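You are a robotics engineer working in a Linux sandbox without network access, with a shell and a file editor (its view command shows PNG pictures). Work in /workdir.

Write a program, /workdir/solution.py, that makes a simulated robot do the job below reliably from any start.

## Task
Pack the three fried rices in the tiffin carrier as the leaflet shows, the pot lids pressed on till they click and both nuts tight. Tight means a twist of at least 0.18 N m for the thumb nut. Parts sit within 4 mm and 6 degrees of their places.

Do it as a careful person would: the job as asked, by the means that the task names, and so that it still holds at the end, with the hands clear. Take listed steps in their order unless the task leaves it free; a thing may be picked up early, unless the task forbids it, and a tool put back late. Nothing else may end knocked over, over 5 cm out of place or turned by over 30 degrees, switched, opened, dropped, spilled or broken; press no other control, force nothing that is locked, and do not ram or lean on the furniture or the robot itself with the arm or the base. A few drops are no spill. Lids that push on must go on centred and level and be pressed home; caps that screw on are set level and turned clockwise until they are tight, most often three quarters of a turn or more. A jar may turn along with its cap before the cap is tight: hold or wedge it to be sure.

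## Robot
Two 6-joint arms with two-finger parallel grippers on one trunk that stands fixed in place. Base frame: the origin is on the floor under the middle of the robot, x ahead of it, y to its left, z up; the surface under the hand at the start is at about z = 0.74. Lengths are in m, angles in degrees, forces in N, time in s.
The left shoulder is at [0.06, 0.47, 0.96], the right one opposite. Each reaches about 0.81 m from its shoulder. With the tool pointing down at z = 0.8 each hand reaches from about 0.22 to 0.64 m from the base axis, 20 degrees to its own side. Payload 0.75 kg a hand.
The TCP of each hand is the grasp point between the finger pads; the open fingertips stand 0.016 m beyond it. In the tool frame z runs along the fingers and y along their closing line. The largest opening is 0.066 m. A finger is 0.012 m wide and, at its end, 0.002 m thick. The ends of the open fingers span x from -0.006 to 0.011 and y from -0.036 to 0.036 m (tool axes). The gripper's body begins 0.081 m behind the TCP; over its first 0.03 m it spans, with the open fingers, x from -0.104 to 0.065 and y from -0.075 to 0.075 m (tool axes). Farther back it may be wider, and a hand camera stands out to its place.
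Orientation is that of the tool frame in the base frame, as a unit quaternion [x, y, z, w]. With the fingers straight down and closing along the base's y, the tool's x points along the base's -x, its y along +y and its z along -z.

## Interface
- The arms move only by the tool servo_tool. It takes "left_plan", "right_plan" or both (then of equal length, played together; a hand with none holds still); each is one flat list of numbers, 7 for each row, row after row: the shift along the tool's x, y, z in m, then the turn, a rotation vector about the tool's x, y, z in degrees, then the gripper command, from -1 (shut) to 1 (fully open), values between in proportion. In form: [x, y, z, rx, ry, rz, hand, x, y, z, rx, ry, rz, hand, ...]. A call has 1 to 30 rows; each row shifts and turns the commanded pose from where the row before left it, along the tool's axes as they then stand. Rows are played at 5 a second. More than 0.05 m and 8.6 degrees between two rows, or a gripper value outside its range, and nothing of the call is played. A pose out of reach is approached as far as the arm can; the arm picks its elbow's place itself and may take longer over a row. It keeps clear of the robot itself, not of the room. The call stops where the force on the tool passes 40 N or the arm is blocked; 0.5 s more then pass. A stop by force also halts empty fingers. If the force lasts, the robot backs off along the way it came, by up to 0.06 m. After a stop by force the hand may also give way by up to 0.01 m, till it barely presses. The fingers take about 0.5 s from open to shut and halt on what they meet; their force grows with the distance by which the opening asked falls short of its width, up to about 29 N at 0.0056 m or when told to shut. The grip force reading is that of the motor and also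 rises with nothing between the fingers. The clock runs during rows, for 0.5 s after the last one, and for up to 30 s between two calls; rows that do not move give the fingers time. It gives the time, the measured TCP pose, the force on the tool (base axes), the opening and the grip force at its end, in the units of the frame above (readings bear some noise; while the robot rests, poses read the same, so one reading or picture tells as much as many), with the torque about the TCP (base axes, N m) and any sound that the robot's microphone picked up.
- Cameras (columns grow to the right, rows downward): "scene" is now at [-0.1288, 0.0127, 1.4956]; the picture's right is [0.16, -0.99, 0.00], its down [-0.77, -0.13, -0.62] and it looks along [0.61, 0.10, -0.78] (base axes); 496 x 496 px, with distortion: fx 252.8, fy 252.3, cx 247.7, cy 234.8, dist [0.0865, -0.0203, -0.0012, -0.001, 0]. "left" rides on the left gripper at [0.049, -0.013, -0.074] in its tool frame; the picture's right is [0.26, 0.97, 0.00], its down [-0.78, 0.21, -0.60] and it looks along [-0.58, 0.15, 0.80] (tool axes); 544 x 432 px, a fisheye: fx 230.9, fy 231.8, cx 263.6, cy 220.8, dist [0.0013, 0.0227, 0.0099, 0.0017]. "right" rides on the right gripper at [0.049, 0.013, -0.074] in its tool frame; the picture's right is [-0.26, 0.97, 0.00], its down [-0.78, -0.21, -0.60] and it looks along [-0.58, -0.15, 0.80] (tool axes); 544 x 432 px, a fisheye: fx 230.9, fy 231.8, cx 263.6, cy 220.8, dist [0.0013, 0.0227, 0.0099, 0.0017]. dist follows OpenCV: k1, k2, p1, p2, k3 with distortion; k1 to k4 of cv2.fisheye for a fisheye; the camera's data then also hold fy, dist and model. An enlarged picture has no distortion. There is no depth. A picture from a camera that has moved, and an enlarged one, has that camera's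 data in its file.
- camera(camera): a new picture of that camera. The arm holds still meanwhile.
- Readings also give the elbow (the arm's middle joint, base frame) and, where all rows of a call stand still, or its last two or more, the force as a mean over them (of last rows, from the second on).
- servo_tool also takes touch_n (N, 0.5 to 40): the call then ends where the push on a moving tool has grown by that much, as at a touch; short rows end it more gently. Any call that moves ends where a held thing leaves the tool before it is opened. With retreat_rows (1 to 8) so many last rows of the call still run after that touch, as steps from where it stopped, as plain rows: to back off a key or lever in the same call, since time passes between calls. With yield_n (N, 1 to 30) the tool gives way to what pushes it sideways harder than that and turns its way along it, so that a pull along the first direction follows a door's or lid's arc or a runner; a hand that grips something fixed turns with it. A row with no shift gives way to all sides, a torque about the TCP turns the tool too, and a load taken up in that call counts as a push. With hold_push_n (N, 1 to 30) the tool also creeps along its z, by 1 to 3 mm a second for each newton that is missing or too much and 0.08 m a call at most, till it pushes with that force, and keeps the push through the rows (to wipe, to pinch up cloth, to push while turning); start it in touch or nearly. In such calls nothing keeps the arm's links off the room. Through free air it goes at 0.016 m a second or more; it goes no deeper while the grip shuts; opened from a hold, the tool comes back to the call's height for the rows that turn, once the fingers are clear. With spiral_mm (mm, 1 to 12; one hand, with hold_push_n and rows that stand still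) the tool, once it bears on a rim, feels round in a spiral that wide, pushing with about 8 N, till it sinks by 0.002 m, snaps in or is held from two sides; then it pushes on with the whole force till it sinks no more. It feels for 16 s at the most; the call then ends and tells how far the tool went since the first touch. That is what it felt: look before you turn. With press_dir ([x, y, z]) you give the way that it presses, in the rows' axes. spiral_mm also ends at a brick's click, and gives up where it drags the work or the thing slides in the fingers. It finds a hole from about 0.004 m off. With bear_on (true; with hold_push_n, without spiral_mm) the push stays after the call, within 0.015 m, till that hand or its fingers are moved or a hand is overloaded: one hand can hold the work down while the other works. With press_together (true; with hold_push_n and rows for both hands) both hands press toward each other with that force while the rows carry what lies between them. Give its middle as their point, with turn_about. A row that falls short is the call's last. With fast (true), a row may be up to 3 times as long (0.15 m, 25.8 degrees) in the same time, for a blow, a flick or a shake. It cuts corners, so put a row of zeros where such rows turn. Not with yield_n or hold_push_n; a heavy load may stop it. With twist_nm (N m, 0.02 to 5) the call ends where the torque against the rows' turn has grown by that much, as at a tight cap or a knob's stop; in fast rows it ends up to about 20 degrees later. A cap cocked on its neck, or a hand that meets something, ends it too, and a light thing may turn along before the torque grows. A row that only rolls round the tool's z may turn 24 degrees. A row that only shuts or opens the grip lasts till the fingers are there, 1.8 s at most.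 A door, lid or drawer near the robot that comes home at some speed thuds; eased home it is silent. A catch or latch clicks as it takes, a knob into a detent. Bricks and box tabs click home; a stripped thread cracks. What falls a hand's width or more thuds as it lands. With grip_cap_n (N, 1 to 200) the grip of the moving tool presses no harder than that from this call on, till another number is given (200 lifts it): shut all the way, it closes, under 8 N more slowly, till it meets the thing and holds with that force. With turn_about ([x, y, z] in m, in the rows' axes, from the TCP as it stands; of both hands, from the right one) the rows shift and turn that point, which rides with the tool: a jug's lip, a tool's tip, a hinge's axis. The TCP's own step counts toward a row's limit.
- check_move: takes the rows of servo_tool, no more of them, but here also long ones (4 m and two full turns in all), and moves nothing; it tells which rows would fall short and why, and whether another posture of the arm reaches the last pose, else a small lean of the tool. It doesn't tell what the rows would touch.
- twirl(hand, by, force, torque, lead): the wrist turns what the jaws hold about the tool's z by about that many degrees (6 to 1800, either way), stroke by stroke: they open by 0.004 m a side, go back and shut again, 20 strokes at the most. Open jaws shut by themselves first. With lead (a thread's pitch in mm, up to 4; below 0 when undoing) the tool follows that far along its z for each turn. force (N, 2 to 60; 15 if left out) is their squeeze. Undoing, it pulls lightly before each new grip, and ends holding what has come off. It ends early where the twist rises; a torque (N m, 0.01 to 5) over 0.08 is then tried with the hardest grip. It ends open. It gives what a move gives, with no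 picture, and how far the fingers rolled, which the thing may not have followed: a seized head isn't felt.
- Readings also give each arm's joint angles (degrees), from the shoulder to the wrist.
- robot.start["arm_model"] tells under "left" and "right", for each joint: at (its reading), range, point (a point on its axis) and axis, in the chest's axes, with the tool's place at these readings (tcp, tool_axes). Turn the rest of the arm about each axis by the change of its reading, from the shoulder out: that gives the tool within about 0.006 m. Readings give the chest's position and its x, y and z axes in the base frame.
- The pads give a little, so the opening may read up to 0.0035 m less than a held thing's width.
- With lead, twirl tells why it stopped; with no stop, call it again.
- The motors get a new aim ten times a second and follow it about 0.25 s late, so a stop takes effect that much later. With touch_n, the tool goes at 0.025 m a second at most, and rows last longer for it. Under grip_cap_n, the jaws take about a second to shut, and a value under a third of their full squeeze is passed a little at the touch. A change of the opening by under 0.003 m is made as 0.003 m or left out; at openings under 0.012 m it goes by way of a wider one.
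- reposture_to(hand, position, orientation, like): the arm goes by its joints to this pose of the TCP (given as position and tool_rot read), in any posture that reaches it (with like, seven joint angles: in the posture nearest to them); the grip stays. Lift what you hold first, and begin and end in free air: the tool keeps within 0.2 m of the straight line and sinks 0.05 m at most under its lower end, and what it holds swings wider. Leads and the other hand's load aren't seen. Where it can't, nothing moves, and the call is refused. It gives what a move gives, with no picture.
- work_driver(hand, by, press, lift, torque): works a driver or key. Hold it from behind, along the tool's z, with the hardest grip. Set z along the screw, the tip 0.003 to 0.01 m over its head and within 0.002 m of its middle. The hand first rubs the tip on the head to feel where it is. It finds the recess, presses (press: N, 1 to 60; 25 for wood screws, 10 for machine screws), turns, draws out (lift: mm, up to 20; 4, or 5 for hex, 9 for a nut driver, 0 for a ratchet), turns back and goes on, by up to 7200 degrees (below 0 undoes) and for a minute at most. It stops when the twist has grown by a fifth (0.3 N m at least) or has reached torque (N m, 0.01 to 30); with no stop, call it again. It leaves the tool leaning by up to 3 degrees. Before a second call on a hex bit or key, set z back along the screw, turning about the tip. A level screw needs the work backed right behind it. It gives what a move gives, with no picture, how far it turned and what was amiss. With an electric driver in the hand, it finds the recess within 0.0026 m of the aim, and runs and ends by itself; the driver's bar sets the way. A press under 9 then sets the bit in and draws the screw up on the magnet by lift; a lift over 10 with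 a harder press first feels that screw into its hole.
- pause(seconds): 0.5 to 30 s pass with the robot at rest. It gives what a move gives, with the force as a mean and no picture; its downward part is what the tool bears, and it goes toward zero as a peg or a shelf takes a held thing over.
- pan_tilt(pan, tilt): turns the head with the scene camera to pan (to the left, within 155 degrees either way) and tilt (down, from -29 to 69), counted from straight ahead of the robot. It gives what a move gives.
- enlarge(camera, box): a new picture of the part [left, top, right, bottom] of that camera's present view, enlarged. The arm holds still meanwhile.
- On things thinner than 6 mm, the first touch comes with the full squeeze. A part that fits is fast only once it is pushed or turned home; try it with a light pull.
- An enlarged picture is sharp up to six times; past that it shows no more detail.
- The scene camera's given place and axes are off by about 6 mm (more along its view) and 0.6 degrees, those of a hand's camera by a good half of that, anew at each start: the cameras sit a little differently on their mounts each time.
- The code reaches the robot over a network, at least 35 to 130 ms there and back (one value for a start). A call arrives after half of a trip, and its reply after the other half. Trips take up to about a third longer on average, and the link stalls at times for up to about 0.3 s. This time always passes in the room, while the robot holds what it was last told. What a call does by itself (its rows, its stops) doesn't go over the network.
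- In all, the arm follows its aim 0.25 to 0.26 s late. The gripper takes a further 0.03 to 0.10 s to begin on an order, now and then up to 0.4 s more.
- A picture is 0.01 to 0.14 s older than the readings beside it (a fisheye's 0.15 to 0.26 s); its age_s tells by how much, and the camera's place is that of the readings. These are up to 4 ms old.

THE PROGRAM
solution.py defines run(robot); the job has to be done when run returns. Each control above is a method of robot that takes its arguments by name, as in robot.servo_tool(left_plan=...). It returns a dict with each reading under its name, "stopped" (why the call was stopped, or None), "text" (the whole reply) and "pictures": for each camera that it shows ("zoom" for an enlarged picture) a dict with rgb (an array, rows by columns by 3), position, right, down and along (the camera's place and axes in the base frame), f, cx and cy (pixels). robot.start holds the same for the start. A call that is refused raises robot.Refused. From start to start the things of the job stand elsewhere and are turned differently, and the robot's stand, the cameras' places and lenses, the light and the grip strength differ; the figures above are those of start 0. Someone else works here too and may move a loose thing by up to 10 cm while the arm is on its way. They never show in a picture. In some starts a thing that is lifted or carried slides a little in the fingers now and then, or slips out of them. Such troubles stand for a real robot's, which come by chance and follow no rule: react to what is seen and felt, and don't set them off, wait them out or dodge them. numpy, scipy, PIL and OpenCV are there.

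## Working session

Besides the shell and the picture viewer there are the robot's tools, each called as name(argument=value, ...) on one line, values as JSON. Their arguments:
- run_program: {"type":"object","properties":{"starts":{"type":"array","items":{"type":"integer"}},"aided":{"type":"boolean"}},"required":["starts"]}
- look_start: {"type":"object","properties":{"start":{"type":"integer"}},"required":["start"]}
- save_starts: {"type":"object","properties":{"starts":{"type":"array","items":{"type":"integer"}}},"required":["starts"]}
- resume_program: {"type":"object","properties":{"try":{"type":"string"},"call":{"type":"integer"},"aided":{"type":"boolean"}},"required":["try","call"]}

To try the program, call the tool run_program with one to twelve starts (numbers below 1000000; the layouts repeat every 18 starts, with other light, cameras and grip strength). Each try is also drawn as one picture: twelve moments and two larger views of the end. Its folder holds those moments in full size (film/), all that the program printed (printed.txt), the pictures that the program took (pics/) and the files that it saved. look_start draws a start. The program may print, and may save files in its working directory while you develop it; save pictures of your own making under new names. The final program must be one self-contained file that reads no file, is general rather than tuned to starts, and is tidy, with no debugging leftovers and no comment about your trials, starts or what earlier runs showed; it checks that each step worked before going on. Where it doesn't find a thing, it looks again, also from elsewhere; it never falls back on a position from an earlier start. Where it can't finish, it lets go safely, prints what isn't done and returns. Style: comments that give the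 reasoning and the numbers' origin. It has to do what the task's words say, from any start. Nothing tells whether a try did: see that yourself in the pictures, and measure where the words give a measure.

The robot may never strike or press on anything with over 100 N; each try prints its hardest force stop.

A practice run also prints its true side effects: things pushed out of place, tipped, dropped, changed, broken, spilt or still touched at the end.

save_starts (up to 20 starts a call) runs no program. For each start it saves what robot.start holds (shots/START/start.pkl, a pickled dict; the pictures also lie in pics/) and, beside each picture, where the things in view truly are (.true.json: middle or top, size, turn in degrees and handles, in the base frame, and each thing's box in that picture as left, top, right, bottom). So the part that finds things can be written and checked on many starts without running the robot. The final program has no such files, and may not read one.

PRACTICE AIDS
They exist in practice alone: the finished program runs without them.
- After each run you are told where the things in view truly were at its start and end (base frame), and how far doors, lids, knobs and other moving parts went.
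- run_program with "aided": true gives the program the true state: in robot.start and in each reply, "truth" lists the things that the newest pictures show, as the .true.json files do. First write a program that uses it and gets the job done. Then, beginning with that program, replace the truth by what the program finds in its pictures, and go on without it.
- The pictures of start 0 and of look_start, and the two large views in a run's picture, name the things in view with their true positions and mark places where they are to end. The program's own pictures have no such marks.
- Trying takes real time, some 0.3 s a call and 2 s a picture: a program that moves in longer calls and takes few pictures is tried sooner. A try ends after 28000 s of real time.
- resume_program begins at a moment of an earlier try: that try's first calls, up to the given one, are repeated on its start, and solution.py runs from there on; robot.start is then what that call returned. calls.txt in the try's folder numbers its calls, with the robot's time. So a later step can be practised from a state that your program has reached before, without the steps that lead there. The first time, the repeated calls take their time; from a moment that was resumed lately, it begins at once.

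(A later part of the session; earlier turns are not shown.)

```bash
cd /workdir; cat src/65_survey.py src/70_handling.py
```

```text
# ---------------------------------------------------------------- the map
TIERS = {"red": 4, "yellow": 50, "green": 96}      # from the bottom up, as in the leaflet, with their heights in mm
# The big things come first, since they hide the small ones.
PARTS = ([("frame", None)] + [("tier", c) for c in TIERS] + [("lid", None), ("handle", None)] + [("stick", None)] * 2
         + [("paddle", None)] + [("pot", c) for c in TIERS] + [("cap", None)] * 3 + [("nut", None)] * 2)
RACK = {"stick": [(135, -255), (135, -305)], "paddle": [(133, -355)]}      # its holes, in the board's axes


class Survey(Cell):
    def __init__(self, robot):
        super().__init__(robot)
        self.missing = [Thing(kind, pose(), colour=colour) for kind, colour in PARTS]
        self.fresh = False      # whether the map was surveyed during the present step
        self.bound = None       # a thing on its way into the carrier, its seat, and how high over it it may hang

    @property
    def frame(self):
        return self.carrier[0]

    def panorama(self):
        """The head camera's view of all that the arms can reach, blended from enlarged pictures."""
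        head, f = self.head, 1250.0     # about their own focal length: a pixel is 0.8 mm on the board
        corners = np.array([[x, y, z] for x, z in ((0.19, 0.74), (0.74, 0.74), (0.68, 0.94)) for y in (-0.43, 0.69)])
        uv, local = head.project(corners).clip(2, head.width - 3), apply(inv(head.T), corners)
        origin, end = (extreme(local[:, :2] / local[:, 2:], 0) * f for extreme in (np.min, np.max))
        total = np.zeros((*(end - origin).astype(int)[::-1], 4), np.float32)
        for u, v in product(*(np.linspace(a, b, 2 + int((b - a) / 88)).astype(int).tolist() for a, b in zip(uv.min(0), uv.max(0) - 100))):
            tile = View(self.robot.enlarge(camera="scene", box=[u, v, u + 100, v + 100])["pictures"]["zoom"])
            # Each has its own exposure, so they fade into each other.
            weight = np.outer(*(np.bartlett(n + 2)[1:-1] for n in (tile.height, tile.width)))[..., None]
            layers = np.dstack([tile.rgb * weight, weight]).astype(np.float32)
            total += cv2.warpAffine(layers, np.c_[np.diag(f / tile.f), -origin - tile.centre * f / tile.f], total.shape[1::-1])
        cx, cy = PIXEL_ORIGIN - origin
        axes = dict(zip(("right", "down", "along", "position"), head.T[:3].T))
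        return View(dict(rgb=cv2.convertScaleAbs(total[..., :3] / np.maximum(total[..., 3:], 1e-9)), f=f, cx=cx, cy=cy, **axes))

    def survey(self, unseen=None):
        """Bring the map up to date from the head camera. What that does not show, the hands look for."""
        for arm in self.arms:
            self.park(arm)
        first = self.board is None
        if first:
            self.robot.pan_tilt(pan=0, tilt=50)
            self.head = View(self.robot.camera(camera="scene")["pictures"]["scene"])
        view = self.panorama()
        if first:
            board = find_board(view)
            if board is None:
                raise Trouble("the board is not seen")
            self.set_board(board)
            self.things.append(board)
        finder = Finder(view, self.board.T)
        self.check_map(finder, unseen)
        self.seek(finder)
        if not self.carrier:
            raise Trouble("the frame is not seen")
        if first:
            freedoms = [Freedom([t], t.p, spread((1, 1, 0), (0, 0, 1))) for t in self.things]
            Fit([view], self.things, freedoms + [Freedom([view], view.T[:3, 3], spread(3, 0.2))]).refine()
            self.head.T = view.T
            self.set_board(self.board)
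        for arm in self.arms:
            self.calibrate(arm)
        self.seek_by_hand()
        self.fresh = True

    def others(self, thing):
        return [t for t in self.things + self.walls[:1] if t is not thing]

    def lose(self, thing):
        self.things.remove(thing)
        self.missing.append(thing)
        self.missing.sort(key=lambda t: PARTS.index((t.kind, t.colour)))

    def check_map(self, finder, unseen):
        """Things that are gone from their places count as missing. Those that the head
        cannot see are left in the map, unless a hand has looked for them in vain."""
        if self.carrier:
            freedom = Freedom(self.carrier, self.frame.p, spread((10, 10, 0), (0, 0, 7)))
            if Fit([finder.view], self.carrier, [freedom], self.things).search(3000).refine().score < SURE:
                if len(self.carrier) > 1:
                    raise Trouble("the carrier is not seen")
                self.lose(self.carrier.pop())
        for thing in [t for t in self.loose() if t in self.standing()]:
            before, shown = thing.T, in_sight(finder.view.T[:3, 3], thing.cloud + 3 * MM * UP, self.others(thing)).mean()
            if thing is unseen or finder.settle(thing, self.others(thing), 2, 2) < 0.85 * SURE and shown > 0.6:
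                self.lose(thing)
            thing.T = before

    def rests_in_holes(self, thing):
        """Where a thing can be apart from the board: in the rack, or at or over its seat."""
        near = np.array(list(product(np.arange(-6, 7, 3), repeat=2))) * MM
        for hole in RACK.get(thing.kind, ()):
            yield np.eye(3), 0, np.array([hole]) * MM
        if self.bound and self.bound[0] is thing:
            seat = inv(self.board.T) @ self.frame.T @ self.bound[1]
            tilts = [rot(rad(7) * heading(a)) for a in rad([0, 90, 180, 270])]
            for R, rise in product([np.eye(3)] + tilts, np.arange(0, self.bound[2], 4 * MM)):
                yield R @ seat[:3, :3], seat[2, 3] + rise, seat[:2, 3] + near
            if thing.kind in SMALL:     # it may have dropped on what is packed already
                top = self.carrier[-1 if thing.kind == "pot" else -2]
                places = apply(inv(self.board.T), top.p)[:2] + np.array(list(product(np.arange(-50, 51, 3), repeat=2))) * MM
                yield np.eye(3), top.p[2] - BOARD_TOP + (26 if top.kind == "tier" else 10) * MM, places

    def seek(self, finder, camera=None):
        """Look for the missing things. With the view of a hand's camera, a small thing's
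        likeliest place is enlarged, since the wide picture does not show how it lies."""
        for thing in list(self.missing):
            others = self.others(thing)
            for rests in (list(self.rests_in_holes(thing)), list(finder.rests(thing, others))):
                sure = finder.find(thing, others, rests)
                zoom = camera and thing.kind in SMALL and sure > SURE / 2 and self.close_up(camera, finder.view, thing.middle, 0.04)
                if zoom:
                    sure = Finder(zoom, self.board.T, finder.view).find(thing, others, rests)
                if sure > SURE:
                    self.missing.remove(thing)
                    self.things.append(thing)
                    self.carrier += [thing] * (thing.kind == "frame")
                    break

    def calibrate(self, arm):
        """Two looks at the board from well above all that stands on it teach an arm where it truly is."""
        side, middle = np.sign(arm.shoulder[1]), self.board.p
        views = [([middle[0] - 0.03, middle[1] + side * 0.3, 0.985], 20, 0), ([middle[0] - 0.05, side * 0.17, 0.985], 45, 20)]
        for point, azimuth, lean in views if not arm.calibrated else ():
            self.travel(arm, tool_at(np.array(point), -side * rad(azimuth), rad(lean)))
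            if self.look(arm).score < SURE:
                arm.forget(1)
                raise Trouble(f"the {arm.name} hand's camera does not show the board as expected")
        arm.calibrated = True

    def seek_by_hand(self):
        """Look from close by at the places that the head cannot see, and then at the others."""
        spots = apply(self.board.T, [[x, y, 0.008] for x, y in product(*(np.arange(-h, h, 0.015) for h in BOARD_HALF + 0.04))])
        spots = spots[in_sight(np.array([*self.board.p[:2], 20]), spots, self.things + self.walls)]
        worth = np.where(in_sight(self.head.T[:3, 3], spots, self.things), 0.02, 1)
        for _ in range(8 if self.missing else 0):
            options, room = [], self.room()
            for arm, x, y, z, azimuth in product(self.arms, np.arange(0.3, 0.7, 0.07), np.arange(-0.55, 0.66, 0.08),
                                                 (0.87, 0.97), rad(np.arange(-120, 121, 40))):
                T = tool_at(np.array([x, y, z]), azimuth)
                if arm.strain(T) < 1.5 and min(room.gap(fingers(66), T), room.arm_gap(arm, T)) > 0.8 * CLEAR:
                    camera = T @ arm.mount
                    local = apply(inv(camera), spots)
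                    seen = (norm(local, axis=1) < 0.33) & (unit(local)[:, 2] > 0.65)
                    seen[seen] = in_sight(camera[:3, 3], spots[seen], self.things + [Thing("hand", T, fingers(66))])
                    options.append((worth[seen].sum(), arm, T, seen))
            _, arm, T, seen = max(options, key=lambda o: o[0])
            worth[seen] *= 0.2
            self.travel(arm, T, 66)
            view = self.look(arm).views[0]
            view.screens = [Thing("hand", arm.T, fingers(66))]
            self.seek(Finder(view, self.board.T), arm.name)
            if not self.missing:
                return
# ---------------------------------------------------------------- taking and putting
# For each kind, in mm: its width between the fingers, how far they open to take it and the
# heights of the fingertips on it. Then how many turned poses of it are alike.
Hold = namedtuple("Hold", "width opening heights alike")
ROUND = 24
HOLDS = {"tier": Hold(3, 22, [31], 2), "pot": Hold(36, 52, [24], ROUND), "cap": Hold(41, 56, [2], ROUND),
         "lid": Hold(20.6, 40, [16], ROUND), "handle": Hold(16.5, 36, [29], 2), "nut": Hold(26, 42, [6], ROUND),
         "stick": Hold(6.5, 24, [115, 140, 162], ROUND), "paddle": Hold(4, 24, [95, 122], 2),
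         "frame": Hold(4, 16, [4.5], 1)}
LEANS = (0, 10, -10, 20, -20, 28, -28, 35, -35, 45, -45, 55, -55)     # leaning, a hand reaches farther
Plan = namedtuple("Plan", "cost arm grasp")


def grasps(kind, leans=LEANS):
    """Tool poses in a thing's own frame, each with a cost."""
    hold = HOLDS[kind]
    for lean, height in product(rad(leans), hold.heights):
        z = UP * (height + 4.5 * abs(np.sin(lean))) * MM      # a leaning fingertip's corner hangs lower
        cost = 2 * lean ** 2 + (lean < 0) * 0.2
        if kind in ("tier", "frame"):
            # A tier by its wall, about midway between the lugs; the frame by the front of its ring.
            sides, widest = ((0, np.pi), 30) if kind == "tier" else ((np.pi,), 60)
            for side, off, way in product(sides, rad(np.arange(-widest, widest + 1, 15)), BOTH):
                tool = tool_at(z + heading(side + off) * 58.5 * MM, side + off + way * np.pi / 2, lean)
                yield cost + 2 * off ** 2 * (kind == "tier"), tool
        else:
            for azimuth in np.arange(hold.alike) * 2 * np.pi / hold.alike + np.pi / 2:
                # The handle's grip is round, so the fingers may also stand aslant across it.
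                for along, bank in product((0, -18, 18, -33, 33), rad([0, -14, 14])) if kind == "handle" else [(0, 0)]:
                    point = z + [0, along * MM, 0] + 8 * MM * (UP - rot_z(azimuth) @ rot_x(bank) @ UP)
                    yield cost + (along / 28) ** 2 + 10 * bank ** 2, tool_at(point, azimuth, lean, bank)


def alike(thing, T):
    """The turned poses of a thing that come to the same as T."""
    count = HOLDS[thing.kind].alike
    return [T @ pose(R=rot_z(2 * np.pi * k / count)) for k in range(count)]


def hover(thing, start, grasp):
    """How far over a grasp the fingertips are well clear of the thing."""
    if thing.kind in CUTLERY:
        return 0.055            # enough to lift it out of the 45 mm high rack
    top = apply(start, thing.shape.cloud)[:, 2].max() if thing.kind != "frame" else start[2, 3] + 15 * MM
    return top + 16 * MM - apply(start @ grasp, TIPS)[2]


class Handling(Survey):
    def plan(self, thing, start, goal, approach, choices=None, arms=None):
        """The best Plan to bring a thing from start to goal, coming down by approach, or None."""
        hold = HOLDS[thing.kind]
        floor = [t for t in self.things if t.kind == "board"] + self.walls[:1]
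        near, low, known = self.room(thing, *floor), Room(floor), {}

        def cost_at(arm, T, rise, opening, careful=False):
            key = (arm.name, round(rise, 4), opening, careful, (T.round(5) + 0.0).tobytes())
            if key not in known:
                known[key] = self.awkward(arm, T, rise, opening, careful and near)
                if careful and (low.gap(fingers(opening), T) < -MM or low.arm_gap(arm, T) < 4 * MM):
                    known[key] = np.inf
            return known[key]

        options = []
        for (cost, grasp), arm in product(choices or grasps(thing.kind), arms or self.arms):
            pick = (arm, start @ grasp, hover(thing, start, grasp), hold.opening)
            cost += 12 * pick[1][2, 1] ** 2     # fingers that close aslant would shove the thing
            first = cost + cost_at(*pick) if cost < 5 else np.inf
            for turned in alike(thing, goal) if first < np.inf else ():
                put = (arm, turned @ grasp, approach, round(hold.width) + 9)
                options.append((first + cost_at(*put), cost, pick, put, grasp))
        best = Plan(np.inf, None, None)
        for least, cost, pick, put, grasp in sorted(options, key=lambda o: o[0]):
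            if least >= best.cost:
                break
            cost += cost_at(*pick, True)
            if cost < best.cost and cost + cost_at(*put, True) < best.cost:
                best = Plan(cost + cost_at(*put, True), pick[0], grasp)
        return best if best.arm else None

    def grab(self, arm, thing, grasp):
        """Shut the fingers on a thing, where it proves to be."""
        hold, over = HOLDS[thing.kind], hover(thing, thing.T, grasp)
        close = [(thing.middle, 0.035)] if thing.kind == "nut" else []
        self.travel(arm, raised(thing.T @ grasp, over), hold.opening)
        self.check_round(self.sight(arm, thing, close=close, loose=(4, 4)))
        arm.settle(raised(thing.T @ grasp, over - 8 * MM), 2 * MM)
        self.sight(arm, thing, close=close, loose=(1.5, 2))
        arm.settle(raised(thing.T @ grasp, over - 8 * MM), 1.5 * MM)
        arm.settle(thing.T @ grasp, 1.2 * MM, step=0.01, height=0.45)
        if thing.kind == "frame":       # its ring is only 3.4 mm high, so the fingertips go right down on the plate
            arm.line(raised(thing.T @ grasp, -2 * MM), free=False)
        arm.set_fingers(0)
        if not self.grips(arm, thing):
            raise Trouble(f"the {thing} is not between the fingers")

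    @staticmethod
    def grips(arm, thing):
        width = HOLDS[thing.kind].width
        return abs(arm.width - width) < min(5, width - 1)

    def check_round(self, fit):
        """Someone else works here too. If a thing nearby is gone from its place, it may now be in the way."""
        for thing in () if self.fresh else self.loose():
            if fit.seen.get(thing, 0) > 50 and fit.support[thing] < 0.22:
                raise Trouble(f"the {thing} seems to have been moved")

    def take(self, arm, thing, grasp):
        self.grab(arm, thing, grasp)
        # As the fingers shut, they bring the place they pinch into their middle.
        grip = inv(arm.T) @ thing.T
        arm.held, arm.grip = thing, shifted(grip, [0, -apply(grip @ grasp, TIPS)[1], 0])
        arm.anchor = arm.grip
        arm.line(raised(arm.T, 0.055 if thing.kind in CUTLERY else 0.03), 0.01)
        self.look(arm)

    def best_turn(self, arm, goal, rise):
        """The cost of putting what the hand holds at goal, coming down by rise, and goal turned as
        suits best. This is chosen only now, as the thing may have swung in the fingers."""
        room, opening = self.room(self.board, self.walls[0]), round(HOLDS[arm.held.kind].width) + 9
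        costs = [(self.awkward(arm, T @ inv(arm.grip), rise, opening, room, slack=3), T) for T in alike(arm.held, goal)]
        return min(costs, key=lambda c: c[0])

    def carry(self, arm, goal, rise):
        """Bring what the hand holds to rise over goal. Returns goal with its best turn."""
        cost, goal = self.best_turn(arm, goal, rise)
        if cost == np.inf:
            raise Trouble(f"the {arm.held} is held so that it cannot be put in its place")
        self.travel(arm, raised(goal, rise) @ inv(arm.grip))
        return goal

    def let_go(self, arm):
        thing, arm.held = arm.held, None
        arm.set_fingers(max(HOLDS[thing.kind].width + 9, 15))
        arm.line(raised(arm.T, hover(thing, thing.T, inv(arm.grip))))

    def put_down(self, arm, goal):
        """Set what the hand holds on the board."""
        thing, goal = arm.held, self.carry(arm, goal, 0.025)
        self.look(arm)
        arm.settle(raised(goal, 0.012) @ inv(arm.grip), 2 * MM)
        arm.line(raised(goal, -0.004) @ inv(arm.grip), 0.005, free=False)
        thing.T, thing.level = goal, True
        self.let_go(arm)
        self.sight(arm, thing)

    # ---- room on the board
    def clearance(self, clouds):
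        """A function that tells, seen from above, how far points are from the outlines of some clouds of points."""
        cell, back = 2 * MM, inv(self.board.T)

        def cells(points):
            return np.rint((apply(back, points)[..., :2] + 0.6) / cell).astype(np.int32).clip(0, 599)

        free = np.ones((600, 600), np.uint8)
        for cloud in clouds:
            cv2.fillConvexPoly(free, cv2.convexHull(cells(cloud)), 0)
        distance = cv2.distanceTransform(free, cv2.DIST_L2, 5) * cell
        return lambda points: distance[tuple(np.moveaxis(cells(points), -1, 0)[::-1])]

    def spots(self, thing, price, keep_free):
        """Free places for a thing on the board, or on the table to its left. The best
        come first, and no two of them are alike."""
        rack = self.board.cloud[self.board.shape.cloud[:, 2] > 0]
        clearance = self.clearance([t.cloud for t in self.standing() if t not in (thing, self.board)] + [rack, *keep_free])
        places = np.array([[x, y, -9 * (y > 410)] for x in range(-150, 151, 10) for y in range(-390, 501, 10)]) * MM
        inside, found = (BOARD_HALF - np.abs(places[:, :2])), []
        for yaw in [0] if HOLDS[thing.kind].alike == ROUND else rad(np.arange(0, 180, 30)):
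            outline = np.vstack([thing.shape.cloud, [0, 0, 0]]) @ rot_z(yaw).T
            # It may stand out over the board's edge so long as its middle is well within.
            size = outline.max(0)[:2]
            allowed = apply(self.board.T, places[(inside > 0.35 * size + 15 * MM).all(1) | (-inside[:, 1] > size[1] + 10 * MM)])
            gaps = clearance(allowed[:, None] + outline).min(1)
            found += [(price(p) + 2 * (1 - min(gap / 0.035, 1)) ** 2 + (p[2] < BOARD_TOP - MM), pose(p, rot_z(yaw)))
                      for p, gap in zip(allowed, gaps) if gap > 6 * MM]
        given = []
        for _, T in sorted(found, key=lambda f: f[0]):
            if all(norm(twist_to(T, U) * [1, 1, 1, 0, 0, 0.05]) > 0.025 for U in given):
                given.append(T)
                yield T

    def stretch(self, *points, arms=None):
        """A quick guess at the cost of working at all these points with one arm."""
        return min(sum(max(norm(p[:2] - arm.shoulder[:2]) / 0.1 - 5.3, 0) ** 2 for p in points) for arm in arms or self.arms)

    def find_spot(self, thing, then, arms=None, keep_free=()):
        """A Plan and a free spot to set a thing down flat, or None. From there one of
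        arms is to take it on; then gives the Plan for that."""
        def price(p):
            return self.stretch(thing.p, p) + 2 * self.stretch(p, arms=arms) + norm(p - thing.p)

        found = []
        if self.plan(thing, thing.T, thing.T, 0):
            for _, spot in zip(range(50), self.spots(thing, price, keep_free)):
                first = self.plan(thing, thing.T, spot, 0.025)
                second = first and then(spot)
                if second:
                    found.append((first.cost + second.cost, first, spot))
                    if min(f[0] for f in found) < 1.5 * len(found):
                        break
        return min(found, key=lambda f: f[0])[1:] if found else None

    def set_aside(self, thing, plan, spot):
        self.take(plan.arm, thing, plan.grasp)
        self.put_down(plan.arm, spot)

    def put_back(self, arm):
        """Set what the hand holds on the nearest free spot where it can be taken again."""
        thing = arm.held
        for _, spot in zip(range(40), self.spots(thing, lambda p: self.stretch(p, arms=[arm]) + 3 * norm(p - thing.p), [])):
            if self.best_turn(arm, spot, 0.025)[0] < 4 and self.plan(thing, spot, spot, 0):
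                return self.put_down(arm, spot)
        raise Trouble(f"no room to set the {thing} down")
```

```bash
cd /workdir; cat src/25_parts.py; for s in 37 38 40 42 45 48 51 147; do echo "== $s"; grep -E 'TRIAL|RESULT' runs/014_start$s/log.txt | awk '{printf "%s ", ($2=="TRIAL")? $3 $4 $5 : "->"$4";"}'; echo; done
```

```text
# ---------------------------------------------------------------- the parts
# All sizes are in mm, measured from close-up pictures. A part's origin is the middle of its underside.
ROD = 76        # the rods, and the holes for them, lie this far from the carrier's axis
BOTH = (-1, 1)


def make_tier():
    s = Shape()
    s.circle(60, 49.5)
    s.circle(57.1, 49.5)
    s.circle(60, 4.3)
    s.sides(60, 4.3, 60, 48)
    s.tube(60, 4.3, 49.5, bore=57.1)
    s.tube(59, 4.3, 26)                                 # the rice
    s.tube(55.5, 0, 4.3)                                # the foot
    s.circle(21.4, 28)                                  # the well for the pot
    s.circle(19, 28)
    for k in BOTH:                                      # the lugs
        s.line([-12, k * 62, 43], [-12, k * 84, 43])
        s.line([12, k * 62, 43], [12, k * 84, 43])
        s.line([-8, k * 89, 43], [8, k * 89, 43])
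        s.circle(5.5, 43, (0, k * ROD))
        s.box((-12, 12), (k * 59, k * 89), (40, 43))
    return s


def make_pot():
    s = Shape()
    s.cylinder(18, 1.5, 34)
    s.circle(16.5, 34)
    s.tube(16.5, 0, 1.5)
    return s


def make_cap():
    s = Shape()
    s.cylinder(20.6, 0, 9.6)
    return s


def make_lid():
    s = Shape()
    s.cylinder(60, 5.5, 8.8)
    s.tube(55.5, 0, 5.5)
    s.tube(35, 8.8, 11.5)
    s.cylinder(10.3, 13.6, 29.6)                        # the knob
    return s


def make_frame():
    s = Shape()
    s.circle(60.3, 7.1)
    s.circle(56.4, 7.1)
    s.outline([(0, 0, 66.3), (0, -ROD, 15.2), (90.8, -41.5, 4), (90.8, 41.5, 4), (0, ROD, 15.2)], 3.7)
    s.tube(66, 0, 3.7)
    for k in BOTH:
        at = (0, k * ROD)
        s.tube(15, 0, 3.7, at)
        s.cylinder(5, 4, 171, at)
        s.sides(2.9, 172, 2.9, 186, at)                 # the threaded tip
        s.circle(1.9, 188, at)
        s.tube(2.9, 171, 187.5, at)
        s.line([82 + k * 9, -39, 70], [82 + k * 9, 39, 70])
        s.line([77, k * 43, 70], [87, k * 43, 70])
    s.line([73, -39, 4], [73, 39, 4])                   # the cutlery holder
    s.box((73, 91), (-43, 43), (0, 70))
    s.circle(4.2, 70, (82, 30))
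    s.circle(4.2, 70, (82, 8))
    s.line([79.4, -32.6, 70], [84.6, -32.6, 70], [84.6, -19.4, 70], [79.4, -19.4, 70], [79.4, -32.6, 70])
    return s


def make_handle():
    s = Shape()
    s.outline([(0, -78, 11), (0, 78, 11)], 3.8)
    s.box((-11, 11), (-84, 84), (0, 3.8))
    for k in BOTH:
        s.circle(3.2, 3.8, (0, k * ROD))
        s.line([-7, k * 42.4, 4], [-7, k * 42.4, 41], [7, k * 42.4, 41], [7, k * 42.4, 4])
        s.box((-7, 7), (k * 40, k * 42.4), (3.8, 41))
    s.box((-7.5, 7.5), (-40, 40), (29.5, 44.5))         # the grip
    return s


def make_nut():
    s = Shape(0.6)
    s.cylinder(13, 5.5, 14)
    s.circle(3.1, 14)
    s.cylinder(6.8, 0, 5.5)
    return s


def make_stick():
    s = Shape()
    s.sides(1.5, 0, 2.8, 30)
    s.sides(2.8, 30, 3.5, 180)
    s.circle(1.5, 0)
    s.circle(3.5, 168)                                  # the brass end
    s.circle(3.5, 180)
    s.tube(1.5, 0, 20)
    s.tube(2.4, 20, 90)
    s.tube(3, 90, 180)
    return s


def make_paddle():
    s = Shape()
    blade = np.array([[0, 17 * np.sin(a), 128 - 23 * np.cos(a)] for a in np.linspace(0.37, 2 * np.pi - 0.37, 20)])
    faces = [blade + [2 * k, 0, 0] for k in BOTH]
    for face, k in zip(faces, BOTH):
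        s.line([2 * k, 6, 0], *face, [2 * k, -6, 0])
    s.box((-2, 2), (-6, 6), (0, 149))
    s.hull(np.vstack(faces))
    return s


def make_board():
    """The board with its cutlery rack. The origin is the middle of its top."""
    s = Shape(3)
    s.line([-170, -410, 0], [170, -410, 0], [170, 410, 0], [-170, 410, 0], [-170, -410, 0])
    s.line([-170, -410, -8], [-170, 410, -8])
    s.box((-170, 170), (-410, 410), (-9, 0))
    corners = [(118, -375), (152, -375), (152, -235), (118, -235), (118, -375)]
    for z in (0, 45):
        s.line(*[[x, y, z] for x, y in corners])
    for x, y in corners[:4]:
        s.line([x, y, 0], [x, y, 45])
    s.box((118, 152), (-375, -235), (0, 45))
    return s


SHAPES = {"tier": make_tier(), "pot": make_pot(), "cap": make_cap(), "lid": make_lid(), "frame": make_frame(),
          "handle": make_handle(), "nut": make_nut(), "stick": make_stick(), "paddle": make_paddle(),
          "board": make_board()}

CUTLERY, SMALL = ("stick", "paddle"), ("pot", "cap", "nut")

TIPS = np.array([3.5, 0, 16]) * MM      # the middle of the fingertips in the tool frame


@lru_cache(None)
def fingers(opening):
    """The fingers and their rail in the tool frame, at an opening in mm. They are
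    wedges, whose inner faces part by 6 degrees each behind the tips."""
    s = Shape(0.5)
    for k in BOTH:
        def finger(*corners):
            return [[x, k * (opening / 2 + y), z] for x, y, z in corners]
        s.line(*finger((7.7, 0, 16), (-0.6, -0.1, 15.6)))
        s.line(*finger((-1.7, 0.06, 14), (-23.1, 6.08, -45)))
        s.line(*finger((8.7, 2.03, 16), (15.8, 18.05, -20)))
        s.line(*finger((1.6, 2.08, -4), (-13.3, 6.22, -45)))
        s.line(*finger((2.9, 2.15, -4), (8.3, 5.06, -32)))
        s.hull(finger((8, 0, 16), (-1, 0, 16), (8.7, 2, 16), (-1, 2, 16), (18, 5.6, -38), (19, 26, -38),
                      (-26, 7.5, -56), (-20, 26, -56), (18, 7.5, -56)))
        s.hull(finger(*[(x, y, z) for x, z in ((18, -38), (27, -45), (27, -53), (20, -60), (20, -81), (-26, -81), (-26, -56))
                        for y in ((16 - z) * 0.105, 27)]))
    s.box((-30, 26), (-75, 75), (-95, -81))
    return s


def make_body():
    """The rest of the hand in the tool frame."""
    s = Shape()
    s.box((-30, 30), (-75, 75), (-95, -81))             # the rail
    s.box((-45, 30), (-32, 32), (-215, -95))            # motor and wrist
    s.box((-110, -45), (-22, 22), (-140, -88))          # a mount on the far side
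    s.box((30, 66), (-26, 26), (-105, -72))             # the hand camera
    return s


BODY = make_body()


class Thing:
    """A shape at a pose in the base frame."""

    def __init__(self, kind, T, shape=None, colour=None):
        self.kind, self.T, self.colour = kind, T, colour
        self.shape = shape or SHAPES[kind]
        self.level = True       # known to stand flat, so that only its place and turn are in doubt

    def __repr__(self):
        return f"{self.colour} {self.kind}" if self.colour else self.kind

    @property
    def p(self):
        return self.T[:3, 3]

    @property
    def middle(self):
        return apply(self.T, self.shape.middle)

    @property
    def cloud(self):
        return apply(self.T, self.shape.cloud)
== 37
peck(0,0) ->FAIL; s4(0,0) ->OK; feel(0,0) ->OK; s4(2,-1) ->OK; s6(-1,2.2) ->OK; feel(-2,-1) ->OK; s3(1,2) ->OK; peck(0,0) ->OK; s4(0,0) ->OK; feel(0,0) ->OK; s4(2,-1) ->OK; s6(-1,2.2) ->OK; feel(-2,-1) ->FAIL; s3(1,2) ->OK; 
== 38
peck(0,0) ->FAIL; s4(0,0) ->OK; feel(0,0) ->FAIL; s4(2,-1) ->OK; s6(-1,2.2) ->OK; feel(-2,-1) ->OK; s3(1,2) ->OK; 
== 40
peck(0,0) ->FAIL; s4(0,0) ->OK; feel(0,0) ->OK; s4(2,-1) ->OK; s6(-1,2.2) ->OK; feel(-2,-1) peck(0,0) ->FAIL; s4(0,0) ->OK; feel(0,0) ->OK; s4(2,-1) ->OK; s6(-1,2.2) ->OK; feel(-2,-1) ->OK; s3(1,2) ->OK; peck(0,0) ->OK; s4(0,0) ->OK; feel(0,0) ->OK; s4(2,-1) ->OK; s6(-1,2.2) ->OK; feel(-2,-1) ->OK; s3(1,2) ->OK; 
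== 42
peck(0,0) ->FAIL; s4(0,0) ->OK; feel(0,0) ->OK; s4(2,-1) ->OK; s6(-1,2.2) ->OK; feel(-2,-1) ->OK; s3(1,2) ->OK; peck(0,0) ->OK; s4(0,0) ->OK; feel(0,0) ->FAIL; s4(2,-1) ->OK; s6(-1,2.2) ->OK; feel(-2,-1) ->OK; s3(1,2) ->OK; 
== 45
peck(0,0) ->OK; s4(0,0) ->OK; feel(0,0) ->OK; s4(2,-1) ->FAIL; peck(0,0) ->OK; s4(0,0) ->OK; feel(0,0) ->FAIL; s4(2,-1) ->OK; s6(-1,2.2) 
== 48
peck(0,0) ->OK; s4(0,0) ->OK; feel(0,0) ->OK; s4(2,-1) ->OK; s6(-1,2.2) ->OK; feel(-2,-1) ->OK; s3(1,2) ->OK; 
== 51
peck(0,0) ->FAIL; s4(0,0) ->OK; feel(0,0) ->OK; s4(2,-1) ->OK; s6(-1,2.2) ->OK; feel(-2,-1) ->FAIL; s3(1,2) ->OK; peck(0,0) ->OK; s4(0,0) ->OK; feel(0,0) ->FAIL; s4(2,-1) ->FAIL; s6(-1,2.2) 
== 147
peck(0,0) ->FAIL; s4(0,0) ->OK; feel(0,0) ->OK; s4(2,-1) ->FAIL; s6(-1,2.2) 
```

```bash
cd /workdir; f(){ grep -E 'TRIAL|RESULT|KIN|  NUT|TEXT|PRINT|SCREW|TIGHT|START_NUT|SOUND|STOPPED' runs/014_start$1/log.txt | sed -n '/START_NUT/,$p' | sed -e 's/  */ /g' -e 's/\[ /[/g' -e 's/ \]/]/g' | cut -c1-${2:-330}; }; f 48 | head -70
```

```text
[852] START_NUT left
[857] NUT far [-0.2 1.5 34.] tilt [2.2 1.1 -0.1]
[857] TRIAL peck (0, 0)
[862] NUT hover [0.3 0.7 22.1] tilt [2.5 1.1 -0.]
[869] KIN touch [-0.8 -0.3 10.7] F [0.8 -1.6 4.8]
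[869] NUT touch [-1.4 -0.2 10.4] tilt [4.8 -1.2 -0.1]
[869] RESULT peck OK
[874] TRIAL s4 (0, 0)
[877] NUT hover [0.4 -0.1 20.8] tilt [4.7 -0.8 -0.1]
[881] KIN touch [1.1 -1.3 16.7] F [2.8 -2.9 3.5]
[889] STOPPED stopped in row 3 (left hand): it sank and bears again, or is held from two sides; the commanded pose is now the measured one
[889] TEXT 7.9 stopped in row 3 (left hand): it sank and bears again, or is held from two sides; the commanded pose is now the measured one {'left_mean force': [2.07, -1.91, 7.77], 'right_mean force': [-0.33, 0.14, 0.09], "left joints allow a turn about the tool's z of": [180.0, -170.0], 'the left tool went since the first touch
[889] KIN end [-2.3 0.8 8.4] F [2.8 -1.3 1.3]
[889] NUT end [-1.1 -0.2 9.7] tilt [7.9 -4.5 -0.1]
[889] RESULT s4 OK
[893] TRIAL feel (0, 0)
[895] NUT hover [1.3 0.1 17.6] tilt [7.7 -4.2 -0.1]
[902] KIN touch [-0.3 -0.3 9.6] F [0.7 -3.5 1.]
[909] KIN end [-0.3 -0.2 9.6] F [-5.7 7.5 -3.]
[909] NUT end [-1. -0.1 9.6] tilt [9.2 -6.4 -0.1]
[909] RESULT feel OK
[913] TRIAL s4 (2, -1)
[918] NUT hover [1.7 -1. 19.7] tilt [9.2 -6.5 -0.]
[922] KIN touch [2.4 -1.8 16.4] F [3.3 -4.9 6.8]
[930] STOPPED stopped in row 3 (left hand): it sank and bears again, or is held from two sides; the commanded pose is now the measured one
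[930] TEXT 8.2 stopped in row 3 (left hand): it sank and bears again, or is held from two sides; the commanded pose is now the measured one {'left_mean force': [1.25, -1.66, 7.85], 'right_mean force': [-0.2, 0.03, -0.03], "left joints allow a turn about the tool's z of": [180.0, -160.0], 'the left tool went since the first touch
[930] KIN end [-0.8 0.4 8.8] F [-1.4 2.7 2.9]
[930] NUT end [-2.8 -0.2 9.2] tilt [11.7 -10.1 -0.2]
[930] RESULT s4 OK
[935] TRIAL s6 (-1, 2.2)
[940] NUT hover [0.1 0. 18.4] tilt [11.4 -10.1 -0.3]
[946] KIN touch [-0.5 1.1 15.5] F [1.9 -1.1 2.]
[962] STOPPED stopped in row 3 (left hand): it sank and bears again, or is held from two sides; the commanded pose is now the measured one
[962] TEXT 16.9 stopped in row 3 (left hand): it sank and bears again, or is held from two sides; the commanded pose is now the measured one {'left_mean force': [-0.05, 0.24, 8.2], 'right_mean force': [0.01, 0.01, -0.03], "left joints allow a turn about the tool's z of": [180.0, -160.0], 'the left tool went since the first touch
[962] KIN end [-2.2 -1.5 7.4] F [-2.2 2.1 1.8]
[962] NUT end [-1.8 -0.8 8.6] tilt [14.1 -20.1 -2.3]
[962] RESULT s6 OK
[967] TRIAL feel (-2, -1)
[967] NUT hover [-3.4 -0.6 19.5] tilt [13.6 -19.3 -2.2]
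[973] KIN touch [-2.7 -0.6 8.3] F [-4.4 4.4 3.6]
[979] KIN end [-2.4 -0.3 8.2] F [-4.5 3.4 2.5]
[979] NUT end [-2.6 -0.6 7.7] tilt [14.4 -19.6 -2.1]
[979] RESULT feel OK
[984] TRIAL s3 (1, 2)
[987] NUT hover [1.8 2.3 20.1] tilt [13.9 -19.9 -2.6]
[994] KIN touch [-0.1 2.6 15.4] F [-3.2 2.3 -0.9]
[998] STOPPED stopped in row 3 (left hand): it sank and bears again, or is held from two sides; the commanded pose is now the measured one
[998] TEXT 4.8 stopped in row 3 (left hand): it sank and bears again, or is held from two sides; the commanded pose is now the measured one {'left_mean force': [-1.99, 2.45, 6.34], 'right_mean force': [-0.02, -0.06, -0.12], "left joints allow a turn about the tool's z of": [180.0, -160.0], 'the left tool went since the first tou
[998] KIN end [8.3 -0.1 8.6] F [0. -0.1 1.5]
[998] NUT end [8.8 -0.2 8.3] tilt [18.8 -28.4 -3.1]
[998] RESULT s3 OK
[1002] SOUND thud
[1002] SCREW_DOWN left nut [0. 76. 174.8]
[1002] PRINT the left nut: the nut is not seen on its rod
[1202] PRINT the left nut: no way to bring the nut to its place
[1233] PRINT the left nut: no way to bring the nut to its place
[1233] PRINT the left nut: no way to bring the nut to its place
[1233] PRINT the left nut: no way to bring the nut to its place
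[1233] PRINT the left nut: no way to bring the nut to its place
[1233] PRINT the left nut: no way to bring the nut to its place
[1233] PRINT Not done: the left nut, the right nut, the first chopstick, the second chopstick, the paddle
```

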